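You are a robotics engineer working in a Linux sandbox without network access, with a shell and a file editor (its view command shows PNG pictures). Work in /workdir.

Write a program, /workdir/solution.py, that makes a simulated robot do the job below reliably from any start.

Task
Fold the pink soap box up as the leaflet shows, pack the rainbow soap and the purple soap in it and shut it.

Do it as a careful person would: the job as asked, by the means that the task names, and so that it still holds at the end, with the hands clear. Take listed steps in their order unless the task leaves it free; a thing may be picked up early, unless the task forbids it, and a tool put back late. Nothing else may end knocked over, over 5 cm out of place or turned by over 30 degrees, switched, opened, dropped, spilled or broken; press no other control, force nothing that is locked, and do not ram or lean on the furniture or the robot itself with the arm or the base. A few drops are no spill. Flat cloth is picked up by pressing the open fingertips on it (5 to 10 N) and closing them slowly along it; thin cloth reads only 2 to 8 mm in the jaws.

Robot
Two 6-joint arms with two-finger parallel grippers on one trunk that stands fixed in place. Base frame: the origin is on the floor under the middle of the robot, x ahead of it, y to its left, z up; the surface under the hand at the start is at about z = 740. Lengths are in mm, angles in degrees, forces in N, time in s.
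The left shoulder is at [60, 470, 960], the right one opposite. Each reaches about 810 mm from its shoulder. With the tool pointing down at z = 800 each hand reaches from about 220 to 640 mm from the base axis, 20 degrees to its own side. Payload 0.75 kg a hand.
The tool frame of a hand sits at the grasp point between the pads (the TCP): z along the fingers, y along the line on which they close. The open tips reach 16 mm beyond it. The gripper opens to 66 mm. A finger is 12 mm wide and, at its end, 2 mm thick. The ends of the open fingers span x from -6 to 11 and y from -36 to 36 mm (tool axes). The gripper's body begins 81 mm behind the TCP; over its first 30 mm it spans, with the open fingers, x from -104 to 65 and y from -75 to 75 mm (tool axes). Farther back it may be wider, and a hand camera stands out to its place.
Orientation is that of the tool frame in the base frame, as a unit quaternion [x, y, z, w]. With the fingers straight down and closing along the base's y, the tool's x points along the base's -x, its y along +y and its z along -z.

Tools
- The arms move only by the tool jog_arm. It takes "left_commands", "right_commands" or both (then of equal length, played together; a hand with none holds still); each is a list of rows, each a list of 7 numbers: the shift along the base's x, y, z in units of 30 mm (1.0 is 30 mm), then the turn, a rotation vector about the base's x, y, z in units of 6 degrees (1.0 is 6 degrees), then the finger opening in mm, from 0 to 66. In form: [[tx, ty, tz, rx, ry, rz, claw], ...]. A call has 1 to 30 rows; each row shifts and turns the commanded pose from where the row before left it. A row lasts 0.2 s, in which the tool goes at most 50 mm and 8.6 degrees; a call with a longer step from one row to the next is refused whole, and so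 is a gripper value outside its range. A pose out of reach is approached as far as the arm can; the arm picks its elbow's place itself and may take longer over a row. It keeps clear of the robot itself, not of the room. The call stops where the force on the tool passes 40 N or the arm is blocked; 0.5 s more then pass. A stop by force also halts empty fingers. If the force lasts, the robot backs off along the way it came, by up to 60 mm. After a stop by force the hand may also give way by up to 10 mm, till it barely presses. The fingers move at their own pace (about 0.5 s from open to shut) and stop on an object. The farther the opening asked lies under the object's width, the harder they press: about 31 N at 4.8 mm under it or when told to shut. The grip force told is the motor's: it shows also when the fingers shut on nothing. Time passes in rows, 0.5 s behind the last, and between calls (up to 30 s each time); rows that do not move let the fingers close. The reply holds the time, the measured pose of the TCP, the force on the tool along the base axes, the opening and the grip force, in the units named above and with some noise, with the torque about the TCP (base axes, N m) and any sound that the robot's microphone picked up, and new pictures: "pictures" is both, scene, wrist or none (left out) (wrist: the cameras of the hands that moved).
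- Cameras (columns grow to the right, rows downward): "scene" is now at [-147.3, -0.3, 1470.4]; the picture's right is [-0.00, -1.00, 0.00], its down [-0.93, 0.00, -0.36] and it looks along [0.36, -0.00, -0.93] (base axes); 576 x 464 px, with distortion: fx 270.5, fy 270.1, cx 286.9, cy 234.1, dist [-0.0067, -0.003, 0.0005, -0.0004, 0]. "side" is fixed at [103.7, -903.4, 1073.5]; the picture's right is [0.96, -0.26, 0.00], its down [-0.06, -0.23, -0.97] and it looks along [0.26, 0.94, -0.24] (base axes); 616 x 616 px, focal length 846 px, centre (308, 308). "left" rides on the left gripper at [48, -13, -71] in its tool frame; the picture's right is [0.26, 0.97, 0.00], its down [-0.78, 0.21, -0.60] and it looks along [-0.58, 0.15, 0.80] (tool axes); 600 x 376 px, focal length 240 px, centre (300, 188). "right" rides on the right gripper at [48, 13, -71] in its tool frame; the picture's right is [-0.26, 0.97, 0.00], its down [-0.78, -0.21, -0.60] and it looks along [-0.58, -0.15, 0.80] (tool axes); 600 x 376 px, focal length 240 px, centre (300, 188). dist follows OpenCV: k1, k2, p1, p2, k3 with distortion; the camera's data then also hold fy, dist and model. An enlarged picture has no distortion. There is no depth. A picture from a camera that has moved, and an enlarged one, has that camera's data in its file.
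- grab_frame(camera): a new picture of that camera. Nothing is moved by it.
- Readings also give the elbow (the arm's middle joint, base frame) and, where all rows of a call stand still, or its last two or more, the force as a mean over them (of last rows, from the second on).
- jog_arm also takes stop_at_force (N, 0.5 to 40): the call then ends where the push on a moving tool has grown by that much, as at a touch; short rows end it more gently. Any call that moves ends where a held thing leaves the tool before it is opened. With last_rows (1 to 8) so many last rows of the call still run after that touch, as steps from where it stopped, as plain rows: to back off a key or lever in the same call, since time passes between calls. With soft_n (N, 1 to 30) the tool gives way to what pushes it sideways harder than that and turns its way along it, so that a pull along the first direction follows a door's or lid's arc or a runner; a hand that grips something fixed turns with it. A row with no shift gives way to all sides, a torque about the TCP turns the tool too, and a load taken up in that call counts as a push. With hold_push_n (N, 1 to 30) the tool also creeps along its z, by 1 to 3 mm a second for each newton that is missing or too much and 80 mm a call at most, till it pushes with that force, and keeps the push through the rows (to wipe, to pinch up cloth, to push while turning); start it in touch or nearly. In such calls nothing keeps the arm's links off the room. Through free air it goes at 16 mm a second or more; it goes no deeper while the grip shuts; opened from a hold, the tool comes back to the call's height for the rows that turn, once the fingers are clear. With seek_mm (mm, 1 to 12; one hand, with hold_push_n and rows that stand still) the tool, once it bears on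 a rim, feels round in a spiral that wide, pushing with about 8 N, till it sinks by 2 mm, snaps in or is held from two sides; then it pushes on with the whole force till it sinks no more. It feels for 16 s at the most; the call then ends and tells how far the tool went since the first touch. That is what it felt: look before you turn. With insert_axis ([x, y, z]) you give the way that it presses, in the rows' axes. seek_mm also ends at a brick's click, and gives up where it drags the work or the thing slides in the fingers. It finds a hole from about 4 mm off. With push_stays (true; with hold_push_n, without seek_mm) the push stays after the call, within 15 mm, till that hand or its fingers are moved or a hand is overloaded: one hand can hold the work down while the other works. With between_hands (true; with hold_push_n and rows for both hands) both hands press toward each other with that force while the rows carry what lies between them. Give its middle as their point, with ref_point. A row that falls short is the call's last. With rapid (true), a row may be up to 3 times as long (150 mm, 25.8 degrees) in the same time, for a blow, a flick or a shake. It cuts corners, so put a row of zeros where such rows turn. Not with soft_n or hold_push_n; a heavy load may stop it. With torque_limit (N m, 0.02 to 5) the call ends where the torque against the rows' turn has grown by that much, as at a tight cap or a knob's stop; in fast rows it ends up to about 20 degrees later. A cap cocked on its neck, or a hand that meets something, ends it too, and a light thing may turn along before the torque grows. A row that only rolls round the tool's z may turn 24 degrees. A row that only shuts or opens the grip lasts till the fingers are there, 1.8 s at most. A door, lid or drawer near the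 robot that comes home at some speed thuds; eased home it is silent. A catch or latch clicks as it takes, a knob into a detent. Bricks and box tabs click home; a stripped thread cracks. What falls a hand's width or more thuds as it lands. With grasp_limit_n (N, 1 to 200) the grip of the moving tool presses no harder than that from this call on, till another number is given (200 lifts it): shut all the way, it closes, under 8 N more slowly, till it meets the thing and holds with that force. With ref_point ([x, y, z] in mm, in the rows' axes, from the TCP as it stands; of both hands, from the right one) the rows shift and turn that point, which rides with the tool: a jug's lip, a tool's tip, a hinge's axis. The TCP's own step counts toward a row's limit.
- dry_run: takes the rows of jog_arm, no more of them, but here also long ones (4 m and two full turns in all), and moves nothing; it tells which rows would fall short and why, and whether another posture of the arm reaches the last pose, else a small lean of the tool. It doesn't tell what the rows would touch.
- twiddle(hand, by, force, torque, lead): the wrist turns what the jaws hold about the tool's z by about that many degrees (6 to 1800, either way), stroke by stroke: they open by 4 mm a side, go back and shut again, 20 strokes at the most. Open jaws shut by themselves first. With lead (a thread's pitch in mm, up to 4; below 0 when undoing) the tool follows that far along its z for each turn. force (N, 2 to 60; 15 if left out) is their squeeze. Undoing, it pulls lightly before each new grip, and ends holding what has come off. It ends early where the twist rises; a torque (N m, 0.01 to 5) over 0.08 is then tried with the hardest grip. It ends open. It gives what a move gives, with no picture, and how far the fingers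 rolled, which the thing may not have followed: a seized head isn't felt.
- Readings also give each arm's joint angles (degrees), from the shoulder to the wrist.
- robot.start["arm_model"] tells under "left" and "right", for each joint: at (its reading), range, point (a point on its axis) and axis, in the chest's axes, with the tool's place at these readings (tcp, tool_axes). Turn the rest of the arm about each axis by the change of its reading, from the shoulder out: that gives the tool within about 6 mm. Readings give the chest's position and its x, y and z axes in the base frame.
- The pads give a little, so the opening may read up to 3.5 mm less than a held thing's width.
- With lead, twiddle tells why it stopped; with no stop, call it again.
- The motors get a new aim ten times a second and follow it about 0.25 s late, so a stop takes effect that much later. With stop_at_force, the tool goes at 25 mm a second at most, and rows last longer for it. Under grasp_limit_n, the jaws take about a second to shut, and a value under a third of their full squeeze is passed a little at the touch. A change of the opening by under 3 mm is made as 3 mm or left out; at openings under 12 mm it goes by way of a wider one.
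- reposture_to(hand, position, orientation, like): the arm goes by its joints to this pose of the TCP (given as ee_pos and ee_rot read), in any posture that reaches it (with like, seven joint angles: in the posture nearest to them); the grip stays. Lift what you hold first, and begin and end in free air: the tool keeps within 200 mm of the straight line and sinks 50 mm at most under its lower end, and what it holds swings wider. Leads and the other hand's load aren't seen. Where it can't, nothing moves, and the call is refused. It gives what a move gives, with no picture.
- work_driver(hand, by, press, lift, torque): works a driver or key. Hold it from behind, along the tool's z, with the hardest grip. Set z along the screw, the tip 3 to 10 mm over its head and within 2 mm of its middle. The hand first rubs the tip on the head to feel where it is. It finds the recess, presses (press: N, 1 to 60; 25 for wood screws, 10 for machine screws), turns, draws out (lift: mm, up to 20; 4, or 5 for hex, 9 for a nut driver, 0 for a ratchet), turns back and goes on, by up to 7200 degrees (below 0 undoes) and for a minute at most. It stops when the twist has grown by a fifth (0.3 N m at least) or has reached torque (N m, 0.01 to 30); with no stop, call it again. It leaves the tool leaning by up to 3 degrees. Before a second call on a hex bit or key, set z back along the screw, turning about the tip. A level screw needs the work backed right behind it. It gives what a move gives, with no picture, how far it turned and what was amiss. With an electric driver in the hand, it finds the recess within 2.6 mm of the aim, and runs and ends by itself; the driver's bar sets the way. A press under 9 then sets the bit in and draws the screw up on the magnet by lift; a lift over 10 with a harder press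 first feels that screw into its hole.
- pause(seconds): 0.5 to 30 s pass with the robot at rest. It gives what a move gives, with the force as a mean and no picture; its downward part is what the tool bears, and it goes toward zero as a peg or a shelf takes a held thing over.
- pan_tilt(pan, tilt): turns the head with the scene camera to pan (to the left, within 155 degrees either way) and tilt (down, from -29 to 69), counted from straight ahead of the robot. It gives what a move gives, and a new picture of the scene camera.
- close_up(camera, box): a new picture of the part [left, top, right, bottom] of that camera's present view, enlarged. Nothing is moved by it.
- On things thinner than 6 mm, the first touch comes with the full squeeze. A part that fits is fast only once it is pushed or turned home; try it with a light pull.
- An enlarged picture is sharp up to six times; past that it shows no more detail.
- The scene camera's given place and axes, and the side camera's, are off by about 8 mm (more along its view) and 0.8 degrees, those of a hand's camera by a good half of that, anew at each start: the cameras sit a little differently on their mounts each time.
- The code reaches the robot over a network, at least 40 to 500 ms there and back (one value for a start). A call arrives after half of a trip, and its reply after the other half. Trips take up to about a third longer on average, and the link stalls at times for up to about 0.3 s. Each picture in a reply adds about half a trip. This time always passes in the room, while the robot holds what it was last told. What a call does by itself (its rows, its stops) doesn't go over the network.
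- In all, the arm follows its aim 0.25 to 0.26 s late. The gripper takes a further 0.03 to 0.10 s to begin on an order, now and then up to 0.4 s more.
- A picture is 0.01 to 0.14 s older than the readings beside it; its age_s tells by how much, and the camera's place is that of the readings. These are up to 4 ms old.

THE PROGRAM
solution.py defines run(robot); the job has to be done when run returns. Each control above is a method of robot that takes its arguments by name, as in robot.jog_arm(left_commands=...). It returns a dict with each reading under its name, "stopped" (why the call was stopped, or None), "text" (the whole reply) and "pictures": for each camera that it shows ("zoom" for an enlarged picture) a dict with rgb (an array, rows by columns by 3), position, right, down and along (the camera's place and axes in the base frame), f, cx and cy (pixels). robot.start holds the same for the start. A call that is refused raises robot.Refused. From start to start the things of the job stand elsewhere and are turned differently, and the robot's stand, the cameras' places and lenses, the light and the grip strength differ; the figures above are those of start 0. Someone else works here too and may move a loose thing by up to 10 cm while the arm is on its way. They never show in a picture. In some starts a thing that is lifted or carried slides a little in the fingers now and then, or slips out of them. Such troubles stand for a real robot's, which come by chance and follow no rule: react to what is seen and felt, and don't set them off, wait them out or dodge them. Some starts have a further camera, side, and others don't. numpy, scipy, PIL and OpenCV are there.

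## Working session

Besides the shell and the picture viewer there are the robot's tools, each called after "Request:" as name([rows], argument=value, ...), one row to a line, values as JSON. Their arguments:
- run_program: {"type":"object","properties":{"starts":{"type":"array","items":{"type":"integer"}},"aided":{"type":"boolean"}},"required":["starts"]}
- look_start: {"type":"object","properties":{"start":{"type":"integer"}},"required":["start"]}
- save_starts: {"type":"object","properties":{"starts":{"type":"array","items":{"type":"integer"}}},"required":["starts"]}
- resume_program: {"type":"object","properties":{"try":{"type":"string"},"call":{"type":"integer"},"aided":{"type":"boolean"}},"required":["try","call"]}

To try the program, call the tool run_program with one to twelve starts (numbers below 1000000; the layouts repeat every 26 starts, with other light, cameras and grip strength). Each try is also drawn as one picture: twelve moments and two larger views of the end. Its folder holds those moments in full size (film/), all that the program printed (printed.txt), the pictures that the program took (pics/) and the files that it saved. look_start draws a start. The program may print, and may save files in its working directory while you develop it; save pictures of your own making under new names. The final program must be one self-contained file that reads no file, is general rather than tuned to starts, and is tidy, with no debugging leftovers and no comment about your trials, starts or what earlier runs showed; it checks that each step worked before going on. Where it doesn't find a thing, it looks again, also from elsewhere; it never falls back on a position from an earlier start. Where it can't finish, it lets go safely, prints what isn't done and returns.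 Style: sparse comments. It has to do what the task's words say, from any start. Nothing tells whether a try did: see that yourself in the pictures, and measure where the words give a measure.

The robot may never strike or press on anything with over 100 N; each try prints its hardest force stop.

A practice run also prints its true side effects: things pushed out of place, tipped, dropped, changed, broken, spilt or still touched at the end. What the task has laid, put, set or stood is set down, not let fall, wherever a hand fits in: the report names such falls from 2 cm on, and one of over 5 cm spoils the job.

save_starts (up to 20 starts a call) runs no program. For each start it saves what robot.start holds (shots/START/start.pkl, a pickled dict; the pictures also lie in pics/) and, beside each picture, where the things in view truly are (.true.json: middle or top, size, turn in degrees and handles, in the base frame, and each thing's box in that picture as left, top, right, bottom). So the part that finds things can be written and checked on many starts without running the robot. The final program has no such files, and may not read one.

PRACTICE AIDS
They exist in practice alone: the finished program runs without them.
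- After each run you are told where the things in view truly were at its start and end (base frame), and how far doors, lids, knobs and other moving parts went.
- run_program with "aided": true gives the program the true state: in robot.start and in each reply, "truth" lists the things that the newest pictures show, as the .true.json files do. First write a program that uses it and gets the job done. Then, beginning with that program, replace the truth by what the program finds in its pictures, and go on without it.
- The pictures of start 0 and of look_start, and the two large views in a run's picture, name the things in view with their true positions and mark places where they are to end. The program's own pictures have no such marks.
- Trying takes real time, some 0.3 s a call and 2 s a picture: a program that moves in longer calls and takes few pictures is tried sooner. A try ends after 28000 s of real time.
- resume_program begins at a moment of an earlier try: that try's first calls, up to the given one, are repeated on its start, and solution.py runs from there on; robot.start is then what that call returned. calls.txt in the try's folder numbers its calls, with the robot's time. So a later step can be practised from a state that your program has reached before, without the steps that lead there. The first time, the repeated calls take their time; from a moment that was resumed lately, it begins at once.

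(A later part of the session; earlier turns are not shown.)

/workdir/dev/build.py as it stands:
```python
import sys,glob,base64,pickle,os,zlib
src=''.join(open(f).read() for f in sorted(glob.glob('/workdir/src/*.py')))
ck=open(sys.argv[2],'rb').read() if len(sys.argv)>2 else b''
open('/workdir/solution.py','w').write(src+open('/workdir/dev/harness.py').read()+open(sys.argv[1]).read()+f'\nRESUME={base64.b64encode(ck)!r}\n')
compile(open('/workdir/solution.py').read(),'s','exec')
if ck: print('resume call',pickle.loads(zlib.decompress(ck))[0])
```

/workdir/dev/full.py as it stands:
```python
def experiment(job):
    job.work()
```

Request:
run_program(starts=[9,10,25,3], aided=true)

```text
start 9: the program ran to its end; ended at 901 s after 421 calls; force stops 0; side effects: none; picture: runs/067_start9/film.png
truly, at the start (base frame, mm): pink soap box middle [322.0, 53.0, 741.0], turned -87.0 degrees; rainbow soap middle [406.0, -261.0, 758.0], turned -165.0 degrees; pink soap box inside top [323.0, 53.0, 743.0], turned -87.0 degrees; purple soap middle [424.0, -355.0, 758.0], turned -172.0 degrees; soap board middle [415.0, -308.0, 743.0], turned -169.0 degrees; pink soap box right front ear middle [256.0, -54.0, 741.0], turned to 0.0 degrees (shut 90.0, open 0.0); pink soap box front wall middle [252.0, 50.0, 741.0], turned to -0.0 degrees (shut 90.0, open 0.0); pink soap box right side middle [326.0, -52.0, 741.0], turned to 0.0 degrees (shut 90.0, open 0.0); pink soap box wall top middle [231.0, 49.0, 741.0], turned to -0.0 degrees (shut 90.0, open 0.0); pink soap box inner wall middle [210.0, 48.0, 741.0], turned to -0.0 degrees (shut 90.0, open 0.0); pink soap box right back ear middle [395.0, -48.0, 741.0], turned to 0.0 degrees (shut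 90.0, open 0.0); pink soap box back wall middle [391.0, 56.0, 741.0], turned to -0.0 degrees (shut 90.0, open 0.0); pink soap box left front ear middle [247.0, 154.0, 741.0], turned to 0.0 degrees (shut 90.0, open 0.0); pink soap box left side middle [317.0, 158.0, 741.0], turned to 0.0 degrees (shut 90.0, open 0.0); pink soap box right lid wing middle [462.0, -36.0, 741.0], turned to 0.0 degrees (shut 90.0, open 0.0); pink soap box lid middle [456.0, 59.0, 741.0], turned to -0.0 degrees (shut 90.0, open 0.0)
truly, at the end (base frame, mm): pink soap box middle [382.0, 40.0, 741.0], turned 1.0 degrees; rainbow soap middle [344.0, 39.0, 755.0], turned 91.0 degrees; pink soap box inside top [382.0, 42.0, 743.0], turned 1.0 degrees; purple soap middle [415.0, 40.0, 755.0], turned 91.0 degrees; soap board middle [415.0, -308.0, 743.0], turned -169.0 degrees; pink soap box back wall middle [381.0, 93.0, 760.0], turned to 86.5 degrees (shut 90.0, open 0.0); pink soap box left back ear middle [316.0, 87.0, 759.0], turned to 89.9 degrees (shut 90.0, open 0.0); pink soap box right back ear middle [447.0, 90.0, 759.0], turned to 89.9 degrees (shut 90.0, open 0.0)
truly, parts that move: pink soap box right front ear turns from 90 (shut) to 0 (open) degrees: 0 at the start, -4.7 to 144.3 on the way, 89.4 at the end; pink soap box front wall turns from 90 (shut) to 0 (open) degrees: -0 at the start, -0 to 95.6 on the way, 89.2 at the end; pink soap box right side turns from 90 (shut) to 0 (open) degrees: 0 at the start, 0 to 136.5 on the way, 90.1 at the end; pink soap box wall top turns from 90 (shut) to 0 (open) degrees: -0 at the start, -0 to 98.2 on the way, 80.1 at the end; pink soap box inner wall turns from 90 (shut) to 0 (open) degrees: -0 at the start, -0 to 109.7 on the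 way, 98.6 at the end; pink soap box right back ear turns from 90 (shut) to 0 (open) degrees: 0 at the start, -4.7 to 145.5 on the way, 89.9 at the end; pink soap box back wall turns from 90 (shut) to 0 (open) degrees: -0 at the start, -0.1 to 90.8 on the way, 86.5 at the end; pink soap box left front ear turns from 90 (shut) to 0 (open) degrees: 0 at the start, -3.8 to 145.3 on the way, 89.4 at the end

start 10: the program ran to its end; ended at 885 s after 386 calls; force stops 1, the hardest at 40 N; side effects: none; picture: runs/067_start10/film.png
truly, at the start (base frame, mm): pink soap box middle [328.0, 167.0, 741.0], turned -147.0 degrees; rainbow soap middle [294.0, -324.0, 758.0], turned -20.0 degrees; pink soap box inside top [329.0, 166.0, 743.0], turned -147.0 degrees; purple soap middle [334.0, -236.0, 758.0], turned -27.0 degrees; pink soap box left side middle [416.0, 224.0, 741.0], turned to 0.0 degrees (shut 90.0, open 0.0); pink soap box back wall middle [366.0, 109.0, 741.0], turned to -0.0 degrees (shut 90.0, open 0.0); pink soap box left back ear middle [453.0, 166.0, 741.0], turned to 0.0 degrees (shut 90.0, open 0.0); pink soap box front wall middle [290.0, 226.0, 741.0], turned to -0.0 degrees (shut 90.0, open 0.0); pink soap box left front ear middle [377.0, 283.0, 741.0], turned to 0.0 degrees (shut 90.0, open 0.0); pink soap box wall top middle [278.0, 244.0, 741.0], turned to -0.0 degrees (shut 90.0, open 0.0); pink soap box left lid wing middle [481.0, 104.0, 741.0], turned to 0.0 degrees (shut 90.0, open 0.0); pink soap box lid middle [400.0, 55.0, 741.0], turned to -0.0 degrees (shut 90.0, open 0.0); pink soap box inner wall middle [267.0, 262.0, 741.0], turned to -0.0 degrees (shut 90.0, open 0.0); soap board middle [314.0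, -280.0, 743.0], turned -24.0 degrees; pink soap box right side middle [240.0, 111.0, 741.0], turned to 0.0 degrees (shut 90.0, open 0.0); pink soap box right back ear middle [277.0, 53.0, 741.0], turned to 0.0 degrees (shut 90.0, open 0.0)
truly, at the end (base frame, mm): pink soap box middle [493.0, 23.0, 742.0], turned 128.0 degrees; rainbow soap middle [294.0, -324.0, 758.0], turned -20.0 degrees; pink soap box inside top [492.0, 22.0, 743.0], turned 128.0 degrees; purple soap middle [334.0, -236.0, 758.0], turned -27.0 degrees; pink soap box right lid wing middle [327.0, 12.0, 742.0], turned to 1.1 degrees (shut 90.0, open 0.0); pink soap box lid flap middle [341.0, -98.0, 742.0], turned to 0.7 degrees (shut 90.0, open 0.0); pink soap box lid middle [388.0, -61.0, 742.0], turned to 0.0 degrees (shut 90.0, open 0.0); pink soap box right back ear middle [412.0, 44.0, 760.0], turned to 85.2 degrees (shut 90.0, open 0.0); pink soap box back wall middle [438.0, -21.0, 742.0], turned to -0.1 degrees (shut 90.0, open 0.0); pink soap box left lid wing middle [445.0, -137.0, 742.0], turned to 0.9 degrees (shut 90.0, open 0.0); pink soap box left back ear middle [495.0, -61.0, 760.0], turned to 83.9 degrees (shut 90.0, open 0.0); pink soap box right side middle [439.0, 91.0, 760.0], turned to 88.0 degrees (shut 90.0, open 0.0); pink soap box left side middle [547.0, -46.0, 760.0], turned to 87.9 degrees (shut 90.0, open 0.0); pink soap box right front ear middle [490.0, 104.0, 760.0], turned to 89.4 degrees (shut 90.0, open 0.0); pink soap box left front ear middle [571.0, 2.0, 760.0], turned to 89.4 degrees (shut 90.0, open 0.0); pink soap box wall top middle [531.0, 53.0, 778.0], turned to 80.2 degrees (shut 90.0, open 0.0)
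truly, parts that move: pink soap box left side turns from 90 (shut) to 0 (open) degrees: 0 at the start, 0 to 137.2 on the way, 87.9 at the end; pink soap box back wall turns from 90 (shut) to 0 (open) degrees: -0 at the start, -7.5 to 0.7 on the way, -0.1 at the end; pink soap box left back ear turns from 90 (shut) to 0 (open) degrees: 0 at the start, -6.1 to 142.8 on the way, 83.9 at the end; pink soap box front wall turns from 90 (shut) to 0 (open) degrees: -0 at the start, -0 to 96 on the way, 89.2 at the end; pink soap box left front ear turns from 90 (shut) to 0 (open) degrees: 0 at the start, -6.2 to 144 on the way, 89.4 at the end; pink soap box wall top turns from 90 (shut) to 0 (open) degrees: -0 at the start, -0 to 98.3 on the way, 80.2 at the end; pink soap box left lid wing turns from 90 (shut) to 0 (open) degrees: 0 at the start, 0 to 0.9 on the way, 0.9 at the end; pink soap box lid turns from 90 (shut) to 0 (open) degrees: -0 at the start, -0.1 to 4.9 on the way, 0 at the end
EXC ['measuring', 'left side', 'right side', 'front wall']

start 25: the program ran to its end; ended at 830 s after 369 calls; force stops 4, the hardest at 42 N; side effects: none; picture: runs/067_start25/film.png
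truly, at the start (base frame, mm): pink soap box middle [376.0, 97.0, 741.0], turned -7.0 degrees; rainbow soap middle [499.0, -362.0, 758.0], turned 3.0 degrees; pink soap box inside top [376.0, 98.0, 743.0], turned -7.0 degrees; purple soap middle [500.0, -266.0, 758.0], turned -4.0 degrees; soap board middle [500.0, -314.0, 743.0], turned -1.0 degrees; pink soap box front wall middle [367.0, 27.0, 741.0], turned to -0.0 degrees (shut 90.0, open 0.0); pink soap box wall top middle [365.0, 6.0, 741.0], turned to -0.0 degrees (shut 90.0, open 0.0); pink soap box inner wall middle [362.0, -15.0, 741.0], turned to -0.0 degrees (shut 90.0, open 0.0); pink soap box left front ear middle [264.0, 39.0, 741.0], turned to 0.0 degrees (shut 90.0, open 0.0); pink soap box left side middle [272.0, 109.0, 741.0], turned to 0.0 degrees (shut 90.0, open 0.0); pink soap box right front ear middle [471.0, 14.0, 741.0], turned to 0.0 degrees (shut 90.0, open 0.0); pink soap box back wall middle [384.0, 166.0, 741.0], turned to -0.0 degrees (shut 90.0, open 0.0); pink soap box right side middle [480.0, 84.0, 741.0], turned to 0.0 degrees (shut 90.0, open 0.0); pink soap box left back ear middle [280.0, 177.0, 741.0], turned to 0.0 degrees (shut 90.0, open 0.0); pink soap box right back ear middle [487.0, 152.0, 741.0], turned to 0.0 degrees (shut 90.0, open 0.0); pink soap box lid middle [392.0, 230.0, 741.0], turned to -0.0 degrees (shut 90.0, open 0.0)
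truly, at the end (base frame, mm): pink soap box middle [402.0, 74.0, 741.0], turned 158.0 degrees; rainbow soap middle [499.0, -362.0, 758.0], turned 3.0 degrees; pink soap box inside top [401.0, 72.0, 743.0], turned 158.0 degrees; purple soap middle [500.0, -266.0, 758.0], turned -4.0 degrees; pink soap box inner wall middle [427.0, 135.0, 794.0], turned to 9.1 degrees (shut 90.0, open 0.0); pink soap box left back ear middle [450.0, 0.0, 765.0], turned to 85.0 degrees (shut 90.0, open 0.0); pink soap box back wall middle [375.0, 9.0, 742.0], turned to 0.1 degrees (shut 90.0, open 0.0); pink soap box lid middle [351.0, -51.0, 742.0], turned to 0.2 degrees (shut 90.0, open 0.0); pink soap box wall top middle [429.0, 141.0, 774.0], turned to 46.5 degrees (shut 90.0, open 0.0); pink soap box right back ear middle [319.0, 54.0, 762.0], turned to 85.6 degrees (shut 90.0, open 0.0); pink soap box left lid wing middle [438.0, -89.0, 742.0], turned to 0.1 degrees (shut 90.0, open 0.0); pink soap box front wall middle [425.0, 131.0, 756.0], turned to 53.2 degrees (shut 90.0, open 0.0); pink soap box left front ear middle [487.0, 92.0, 766.0], turned to 86.7 degrees (shut 90.0, open 0.0); pink soap box left side middle [487.0, 38.0, 759.0], turned to 70.6 degrees (shut 90.0, open 0.0); pink soap box lid flap middle [328.0, -106.0, 742.0], turned to 0.1 degrees (shut 90.0, open 0.0); pink soap box right front ear middle [358.0, 145.0, 763.0], turned to 85.7 degrees (shut 90.0, open 0.0)
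truly, parts that move: pink soap box front wall turns from 90 (shut) to 0 (open) degrees: -0 at the start, -0.1 to 95.9 on the way, 53.2 at the end; pink soap box wall top turns from 90 (shut) to 0 (open) degrees: -0 at the start, -0 to 82.3 on the way, 46.5 at the end; pink soap box inner wall turns from 90 (shut) to 0 (open) degrees: -0 at the start, -0 to 21.7 on the way, 9.1 at the end; pink soap box left front ear turns from 90 (shut) to 0 (open) degrees: 0 at the start, 0 to 146.5 on the way, 86.7 at the end; pink soap box left side turns from 90 (shut) to 0 (open) degrees: 0 at the start, -0.1 to 120.4 on the way, 70.6 at the end; pink soap box right front ear turns from 90 (shut) to 0 (open) degrees: 0 at the start, -3.7 to 144.6 on the way, 85.7 at the end; pink soap box back wall turns from 90 (shut) to 0 (open) degrees: -0 at the start, -0 to 1.8 on the way, 0.1 at the end; pink soap box right side turns from 90 (shut) to 0 (open) degrees: 0 at the start, 0 to 136 on the way, 80.4 at the end
EXC ['measuring', 'left side', 'right side']

start 3: the program ran to its end; ended at 1010 s after 400 calls; force stops 0; side effects: none; picture: runs/067_start3/film.png
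truly, at the start (base frame, mm): pink soap box middle [391.0, 170.0, 741.0], turned -180.0 degrees; rainbow soap middle [380.0, -108.0, 758.0], turned -169.0 degrees; pink soap box inside top [391.0, 168.0, 743.0], turned -180.0 degrees; purple soap middle [391.0, -204.0, 758.0], turned -176.0 degrees; soap board middle [386.0, -156.0, 743.0], turned -173.0 degrees; pink soap box lid flap middle [391.0, -24.0, 741.0], turned to 0.0 degrees (shut 90.0, open 0.0); pink soap box front wall middle [391.0, 240.0, 741.0], turned to -0.0 degrees (shut 90.0, open 0.0); pink soap box wall top middle [391.0, 261.0, 741.0], turned to -0.0 degrees (shut 90.0, open 0.0); pink soap box inner wall middle [391.0, 282.0, 741.0], turned to -0.0 degrees (shut 90.0, open 0.0); pink soap box right side middle [286.0, 170.0, 741.0], turned to 0.0 degrees (shut 90.0, open 0.0); pink soap box right front ear middle [286.0, 240.0, 741.0], turned to 0.0 degrees (shut 90.0, open 0.0); pink soap box back wall middle [391.0, 100.0, 741.0], turned to -0.0 degrees (shut 90.0, open 0.0); pink soap box right lid wing middle [296.0, 33.0, 741.0], turned to 0.0 degrees (shut 90.0, open 0.0); pink soap box right back ear middle [286.0, 101.0, 741.0], turned to 0.0 degrees (shut 90.0, open 0.0); pink soap box left side middle [495.0, 170.0, 741.0], turned to 0.0 degrees (shut 90.0, open 0.0); pink soap box left front ear middle [495.0, 240.0, 741.0], turned to 0.0 degrees (shut 90.0, open 0.0)
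truly, at the end (base frame, mm): pink soap box middle [495.0, 101.0, 742.0], turned 90.0 degrees; rainbow soap middle [380.0, -108.0, 758.0], turned -169.0 degrees; pink soap box inside top [494.0, 101.0, 743.0], turned 90.0 degrees; purple soap middle [391.0, -204.0, 758.0], turned -176.0 degrees; pink soap box left lid wing middle [358.0, 22.0, 754.0], turned to 100.7 degrees (shut 90.0, open 0.0); pink soap box lid flap middle [301.0, 102.0, 742.0], turned to 0.3 degrees (shut 90.0, open 0.0); pink soap box right lid wing middle [359.0, 196.0, 742.0], turned to 0.3 degrees (shut 90.0, open 0.0); pink soap box right back ear middle [445.0, 167.0, 760.0], turned to 84.4 degrees (shut 90.0, open 0.0); pink soap box lid middle [361.0, 101.0, 741.0], turned to 0.0 degrees (shut 90.0, open 0.0); pink soap box right side middle [496.0, 188.0, 760.0], turned to 88.1 degrees (shut 90.0, open 0.0); pink soap box left back ear middle [444.0, 34.0, 760.0], turned to 83.5 degrees (shut 90.0, open 0.0); pink soap box back wall middle [426.0, 101.0, 742.0], turned to -0.0 degrees (shut 90.0, open 0.0); pink soap box right front ear middle [544.0, 166.0, 760.0], turned to 89.4 degrees (shut 90.0, open 0.0); pink soap box left side middle [495.0, 14.0, 760.0], turned to 87.9 degrees (shut 90.0, open 0.0); pink soap box wall top middle [544.0, 100.0, 778.0], turned to 79.8 degrees (shut 90.0, open 0.0); pink soap box inner wall middle [540.0, 100.0, 761.0], turned to 98.9 degrees (shut 90.0, open 0.0)
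truly, parts that move: pink soap box lid flap turns from 90 (shut) to 0 (open) degrees: 0 at the start, 0 to 0.3 on the way, 0.3 at the end; pink soap box front wall turns from 90 (shut) to 0 (open) degrees: -0 at the start, -0.1 to 92.4 on the way, 89.2 at the end; pink soap box wall top turns from 90 (shut) to 0 (open) degrees: -0 at the start, -0 to 100.4 on the way, 79.8 at the end; pink soap box inner wall turns from 90 (shut) to 0 (open) degrees: -0 at the start, -0 to 109.2 on the way, 98.9 at the end; pink soap box right side turns from 90 (shut) to 0 (open) degrees: 0 at the start, 0 to 139.1 on the way, 88.1 at the end; pink soap box right front ear turns from 90 (shut) to 0 (open) degrees: 0 at the start, -10.4 to 141.6 on the way, 89.4 at the end; pink soap box back wall turns from 90 (shut) to 0 (open) degrees: -0 at the start, -7.3 to 0.5 on the way, -0 at the end; pink soap box right lid wing turns from 90 (shut) to 0 (open) degrees: 0 at the start, -0.1 to 0.3 on the way, 0.3 at the end
EXC ['measuring', 'left side', 'right side', 'front wall', 'left lid wing']
```

```bash
cd /workdir; sed -n '/== front_wall/,$p' runs/067_start9/log.txt | grep -v "find_box\|^#[0-9]* soap [rp]" | cut -c1-170; for s in 10 3; do echo == $s; sed -n '/== front_wall/,$p' runs/067_start$s/log.txt | grep -v "find_box\|soap \|^ " | cut -c1-150 | head -32; done
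```

```text
#239 == front_wall t 504 real 708
#239 plan left lid wing here inf there [ 300.  160. -130.] 0.04 0.17 best 0.04
#239 slide [left left side -1 0] [[339 142 160] [300 160 -130]] 9
#242 locate left [[82 0.96] [85 0.95]] [ 1.2 -4.5 -0.2] {} |  err [ 1.9 -3.1 -0.3]
#243 carry 1.9
#246 locate left [[92 1.00] [90 1.00]] [-3.   0.4 -2.1] {} |  err [ 2.  -0.6 -1. ] at [ 295.  161. -129.    0.]
#246 do left lid wing [ 297.   160.4 -130. ] 0.06 left [[-90 [40.0 135 150 36.0 0.60]]]
#248 locate left [[72 1.00] [72 1.00]] [ 1.5 -0.3 -0.6] {} |  err [ 3.5 -0.9 -0.7]
#252 locate left [[71 0.99] [71 0.99]] [ 0.   0.4 -0.9] {} |  err [ 3.6 -0.5 -0.7]
#255 pressed [-2.  -0.6] | 
#261 pried [-13.1  21.8] 19.9 |  {LLW:103}
#267 over [ 1.3 -2.2] |  {LLW:172}
#270 locate left [[49 1.00] [49 1.00]] [ 1.4 -0.1 -1.6] {left lid wing:100} |  {LLW:100} err [ 4.  -0.6 -0.5]
#272 == left_lid_wing t 582 real 819
#272 plan right lid wing here 1.0 there [440. 160. 160.] 0.26 0.18 best 0.19
#272 slide [left right side 1 25] [[300 160 -131] [440 160 160]] 9
#276 locate left [[184 1.00] [176 1.00]] [-0.6 -1.6 -1.1] {} |  err [ 3.4 -2.2 -0.7]
#277 carry 1.9
#280 locate left [[199 1.00] [200 1.00]] [ 1.4  1.2 -3.3] {} |  err [ 1.4 -2.8 -0.8] at [440. 164. 161.   0.]
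#280 plan right lid wing here 0.25 there [440. 160. 160.] 0.26 0.12 best 0.19
#280 do right lid wing [441.4 161.2 160.2] 0.25 left [[90 [-40.0 168 -60.0 36.0 0.60]]]
#282 locate left [[87 1.00] [88 1.00]] [ 2.4 -1.9 -1.4] {} |  err [ 3.7 -4.7 -1. ]
#285 locate left [[79 1.00] [79 1.00]] [ 0.1  0.3 -1.5] {} |  err [ 3.9 -4.4 -0.9]
#288 pressed [-1.4  0.2] | 
#295 pried [-28.3  29.8] 19.9 |  {RLW:35.5}
#301 over [ 2.6 -2.8] |  {RLW:172}
#304 locate left [[69 1.00] [69 1.00]] [-1.1 -1.3 -1.3] {right lid wing:101} |  {RLW:100} err [ 2.8 -4.6 -0.2]
#306 == right_lid_wing t 663 real 931
#306 plan lid flap here inf there [300. 100. -50.] 0.15 0.24 best 0.07
#306 slide [left right side 1 0] [[443 158 161] [300 100 -50.0]] 17
#309 locate left [[115 1.00] [125 1.00]] [-0.8  1.7 -0.9] {} |  err [ 0.9 -2.9 -0.7]
#310 carry 1.9
#314 locate left [[159 1.00] [158 1.00]] [ 1.3  2.6 -1.3] {} |  err [ 2.3  1.6 -0.3] at [299. 101. -50.   0.]
#314 do lid flap [301.3 102.6 -50.3] 0.15 left [[-90 [0.0 25.0 90.0 29.0 -0.0]]]
#316 locate left [[66 1.00] [66 1.00]] [ 1.6 -1.7 -1.1] {} |  err [ 3.9 -0.1 -0.1]
#319 locate left [[54 1.00] [55 1.00]] [-0.3 -0.6 -1.2] {} |  err [ 3.7 -0.7 -0.1]
#322 pressed [-1.6 -1.1] | 
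#330 pried [-47.1  91.3] 95.8 |  {LF:3.0 BW:20.9 LID:28.4}
#334 lever [ 14.   3. -42.  28.] -4.7 0.21 -0.53 |  {LF:1.1 LID:8.8 BW:4.8} at [299.  99. -50.   0.]
#336 lever [ 14.   7. -42.  18.] -9.4 2.7 1.1 |  {LF:3.2 LID:17.0}
#338 lever [ 15.  12. -40.   8.] -8.5 3.3 0.85 |  {LF:54.0 LID:13.0 BW:0.20}
#340 lever [ 13.  14. -38.   3.] -8.8 -1.5 0.63 |  {LF:82.6 LID:-0.10}
#342 lever [  6.  18. -38.   3.] -8.8 -1.1 0.21 |  {LF:101}
#344 lever [  4.  20. -38.   3.] -8.1 -0.83 1.4 |  {LF:103}
#348 locate left [[32 0.93] [41 0.94]] [ 1.8 -9.1  0.1] {lid flap:59.7} |  {LF:60.4 BW:6.4 LID:8.4} err [ 5.4 -7.8 -0.4]
#350 == lid_flap t 749 real 1070
#350 plan soaps and lid here inf there [380.  40.   0.] 0.13 0.18 best 0.13
#350 slide [left right side 1 25] [[304 91.2 -50.4] [380 40.0 -0.00]] 7
#353 locate left [[187 0.99] [195 1.00]] [-2.  10.3 -1.1] {} |  err [ 3.4  1.4 -0.3]
#354 carry 1.9
#357 locate left [[125 0.99] [153 1.00]] [ 2.5 -0.4 -0.5] {} |  err [ 0.5 -0.4 -0.3] at [382.  40.   1.   0.]
#357 do soaps and lid [382.5  39.6   0.7] 0.14 right [[[27 180 90] []] [90 []] [0 []]]
#360 locate right [[91 1.00] [94 1.00]] [-0.5 -4.9 -0.1] {} |  err [-0.  -5.3  0.4]
#364 soap grip 49.0
#367 in hand [-1.3  1.2  0. ] | err [ 0.9 -6.4 -1.2] 0.35
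#373 locate right [[88 1.00] [89 1.00]] [ 1.2  1.2 -0.3] {} |  err [ 0.2 -6.2  0.3] at [383.  42.   1.   0.]
#377 soap grip 49.3
#380 in hand [-1.1 -2.1  0. ] | err [ 1.  -5.1 -2. ] -1.5
#384 == packed t 827 real 1167
#387 locate right [[79 1.00] [80 1.00]] [0.5 0.5 0.2] {} |  err [ 0.7 -5.7  0. ]
#390 locate left [[78 0.68] [30 1.00]] [ 0.6  6.5 -0.2] {} |  err [ 1.3  0.8 -0.5]
#394 lid [88 28 34 40] [-1.  -2.3  0.2] |  {LID:25.0 BW:90.7}
#399 lid [84 73 40 45] [-3.  -1.2 -1.8] |  {LID:64.2 LBE:90.2 RBE:90.2} at [383.  39.   1.   0.]
#400 == stop t 862 real 1225
#402 tuck [ -0.1 -56.   41.4] |  {LF:73.7 LID:67.4}
#404 tuck [  0.3 -50.7  38.5] |  {LF:87.8 RFE:90.9 LFE:90.9}
#406 tuck [ -1.3 -41.3  36.7] |  {LF:108 LID:69.4 RFE:89.4 LFE:89.4}
#408 tuck [ -1.5 -39.4  34.5] |  {LF:106 LID:75.1 BW:85.9 LBE:89.0 RBE:89.0}
#410 lid [86 85 40 45] [-2.5  0.3  5.2] |  {LF:104 LID:77.8}
#413 lid [89 91 40 45] [-0.4  1.  -4.3] |  {LID:96.9 LF:82.4 BW:87.2 LBE:91.3 RBE:91.3 LLW:98.9 RLW:99.0}
#419 shut {LBE:89.9 RBE:89.9}
#420 == soaps_and_lid t 896 real 1276
#421 end t 901 real 1280
== 10
#241 == front_wall t 513 real 687
#241 plan left lid wing here 0.62 there [500.  20. 130.] 0.03 0.17 best 0.03
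#241 slide [left right side 1 0] [[400 80.9 159] [500 20.0 130]] 7
#244 locate left [[137 1.00] [146 1.00]] [ 1.7 -1.4  0.7] {} |  err [-1.1  0.5 -0.5]
#245 carry 2.1
#248 locate left [[161 1.00] [158 1.00]] [-1.4 -0.6 -0.6] {} |  err [-1.4  1.4 -0.3] at [500.  18. 130.   0.]
#248 do left lid wing [498.6  19.4 129.7] 0.03 right [[90 [40.0 135 -150 36.0 0.60]]]
#251 locate right [[157 1.00] [153 1.00]] [ 0.  -1.4 -0.8] {} |  err [-1.4 -0.  -0.4]
#255 locate right [[142 1.00] [144 1.00]] [ 0.1 -0.4 -0.9] {} |  err [-1.2 -0.4 -0.5]
#258 pressed [-38.9  52.6] | 
#261 pried [-40.   59.9] 19.9 | 
#267 over [-3.7 55.4] | 
#270 locate right [[150 1.00] [150 1.00]] [-1.5  1.4 -1.9] {left lid wing:21.6} |  err [-1.8  0.  -0.4]
#272 locate right [[129 1.00] [126 1.00]] [ 0.3  0.1 -0. ] {} |  err [-1.4  0.1 -0.4]
#276 over [-4.4 59.1] |  at [499.  20. 130.   0.]
#279 locate right [[152 0.98] [156 0.98]] [-0.6  0.6 -2.1] {left lid wing:21.8} |  err [-2.  -0.2 -0.4]
#281 locate right [[118 0.99] [120 0.99]] [ 0.4 -0.4  0.1] {} |  err [-1.6 -0.6 -0.4]
#285 over [-4.8 62.4] | 
#288 locate right [[150 0.98] [148 0.98]] [-0.9  0.4 -1.8] {left lid wing:21.7} |  err [-2.4 -0.3 -0.5]
#288 TROUBLE the left lid wing doesn't stay up | 
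#291 STOP a pose was out of reach
#296 survey err [-1.2  0.7 -0.1] at [482.  37. 128.   0.]
#296 plan left lid wing here 0.13 there [500.  20. 130.] 0.03 0.13 best 0.03
#296 do left lid wing [480.8  37.7 127.9] 0.13 right [[90 [40.0 168 -150 36.0 -0.0]]]
#298 locate right [[109 0.99] [109 0.99]] [ 0.2 -1.  -0.2] {} |  err [-1.  -0.4 -0. ]
#301 locate right [[116 1.00] [118 1.00]] [-0.2  1.  -0.1] {} |  err [-1.2 -0.3 -0.2]
#305 over [-0.5 42.1] |  at [481.  39. 128.   0.]
#308 locate right [[130 1.00] [131 1.00]] [-1.6  0.3 -1.3] {left lid wing:24.0} |  err [-1.8 -1.  -0.5]
#310 locate right [[124 1.00] [122 1.00]] [1.8 1.6 0.1] {} |  err [-0.1  0.6 -0.3]
#314 over [-2.9 37.6] | 
#317 locate right [[125 1.00] [125 1.00]] [-2.1 -0.9 -1.6] {left lid wing:24.8} |  err [-2.2 -0.3 -0.5]
#319 locate right [[121 1.00] [118 1.00]] [ 2.   1.9 -0.3] {} |  err [-0.2  1.6 -0.2]
== 3
#257 == front_wall t 624 real 816
#257 plan left lid wing here 1.6 there [ 320.  160. -130.] 0.11 0.20 best 0.11
#257 slide [left left side -1 0] [[356 184 140] [320 160 -130]] 11
#260 locate left [[83 1.00] [88 1.00]] [-1.  -0.8 -0.3] {} |  err [ 3.1 -0.2  0.3]
#261 carry 1.9
#264 locate left [[82 1.00] [79 1.00]] [ 0.8  0.6 -1.7] {} |  err [ 5.8 -0.4  0.2] at [ 315.  161. -130.    0.]
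#264 do left lid wing [ 320.8  160.6 -129.8] 0.11 left [[-90 [40.0 135 150 36.0 0.60]]]
#266 locate left [[78 1.00] [78 1.00]] [-0.3 -0.8 -1. ] {} |  err [ 5.5 -1.3  0.3]
#270 locate left [[63 1.00] [62 1.00]] [ 0.2 -0.1 -0.6] {} |  err [ 5.7 -1.4  0.4]
#273 pressed [-41.9   2. ] |  at [ 293.  154. -139.    0.]
#285 pried [-44.3  20.7] 19.9 |  at [ 291.  154. -139.    0.]
#291 over [-3.7 -2.9] | 
#294 locate left [[0 0.05] [16 0.18]] [0. 0. 0.] {left lid wing:96.3} |  err [28.7  5.6 10.4]
#294 TROUBLE the box isn't where it was expected | 
#302 survey err [ 9.1 -0.8  0.6]
#302 plan left lid wing here 0.92 there [ 320.  160. -130.] 0.11 0.15 best 0.11
#302 slide [left left side -1 25] [[301 153 -139] [320 160 -130]] 3
#304 locate left [[123 1.00] [119 1.00]] [-3.4  0.5 -1.2] {} |  err [ 5.7 -0.3  0.3]
#305 carry 1.9
#308 locate left [[92 1.00] [90 1.00]] [ 0.9 -0.6 -0.8] {} |  err [4.9 0.4 0.2] at [ 316.  159. -130.    0.]
#308 do left lid wing [ 320.9  159.4 -129.8] 0.14 left [[-90 [40.0 135 150 36.0 0.60]]]
#310 locate left [[82 1.00] [81 1.00]] [ 0.6 -1.7 -1.1] {} |  err [ 5.5 -1.3  0.3]
#314 locate left [[68 1.00] [68 1.00]] [-0.7 -1.  -0.9] {} |  err [ 4.9 -1.4  0.4]
#317 pressed [-3.3  1.6] |  at [ 315.  157. -130.    0.]
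#328 pried [-43.6  19. ] 19.9 |  {LLW:9.1} at [ 313.  157. -130.    0.]
#334 over [ 0.1 -0.4] |  {LLW:172}
#337 locate left [[61 1.00] [60 1.00]] [-2.8 -2.  -0.9] {left lid wing:102} |  {LLW:101} err [ 5.1 -1.4  0.5]
#339 == left_lid_wing t 812 real 1063
#339 plan right lid wing here 1.3 there [500. 100.  90.] 0.25 0.28 best 0.25
#339 slide [left right side 1 25] [[318 155 -129] [500 100 90.0]] 16
#343 locate left [[205 1.00] [202 1.00]] [-0.5  2.3 -0.6] {} |  err [ 4.6 -0.1  0.6]
#344 carry 1.9
```

```bash
cd /workdir; wc -l src/*.py dev/harness.py dev/full.py dev/build.py; ls runs | tail -12
```

```text
  445 src/a_core.py
  118 src/b_card.py
  285 src/c_vision.py
   61 src/d_calib.py
  235 src/e_plan.py
  561 src/f_job.py
  106 dev/harness.py
    2 dev/full.py
    6 dev/build.py
 1819 total
063_start25
063_start9
064_start10
064_start25
064_start3
064_start9
065_start9
066_start10
067_start10
067_start25
067_start3
067_start9
```

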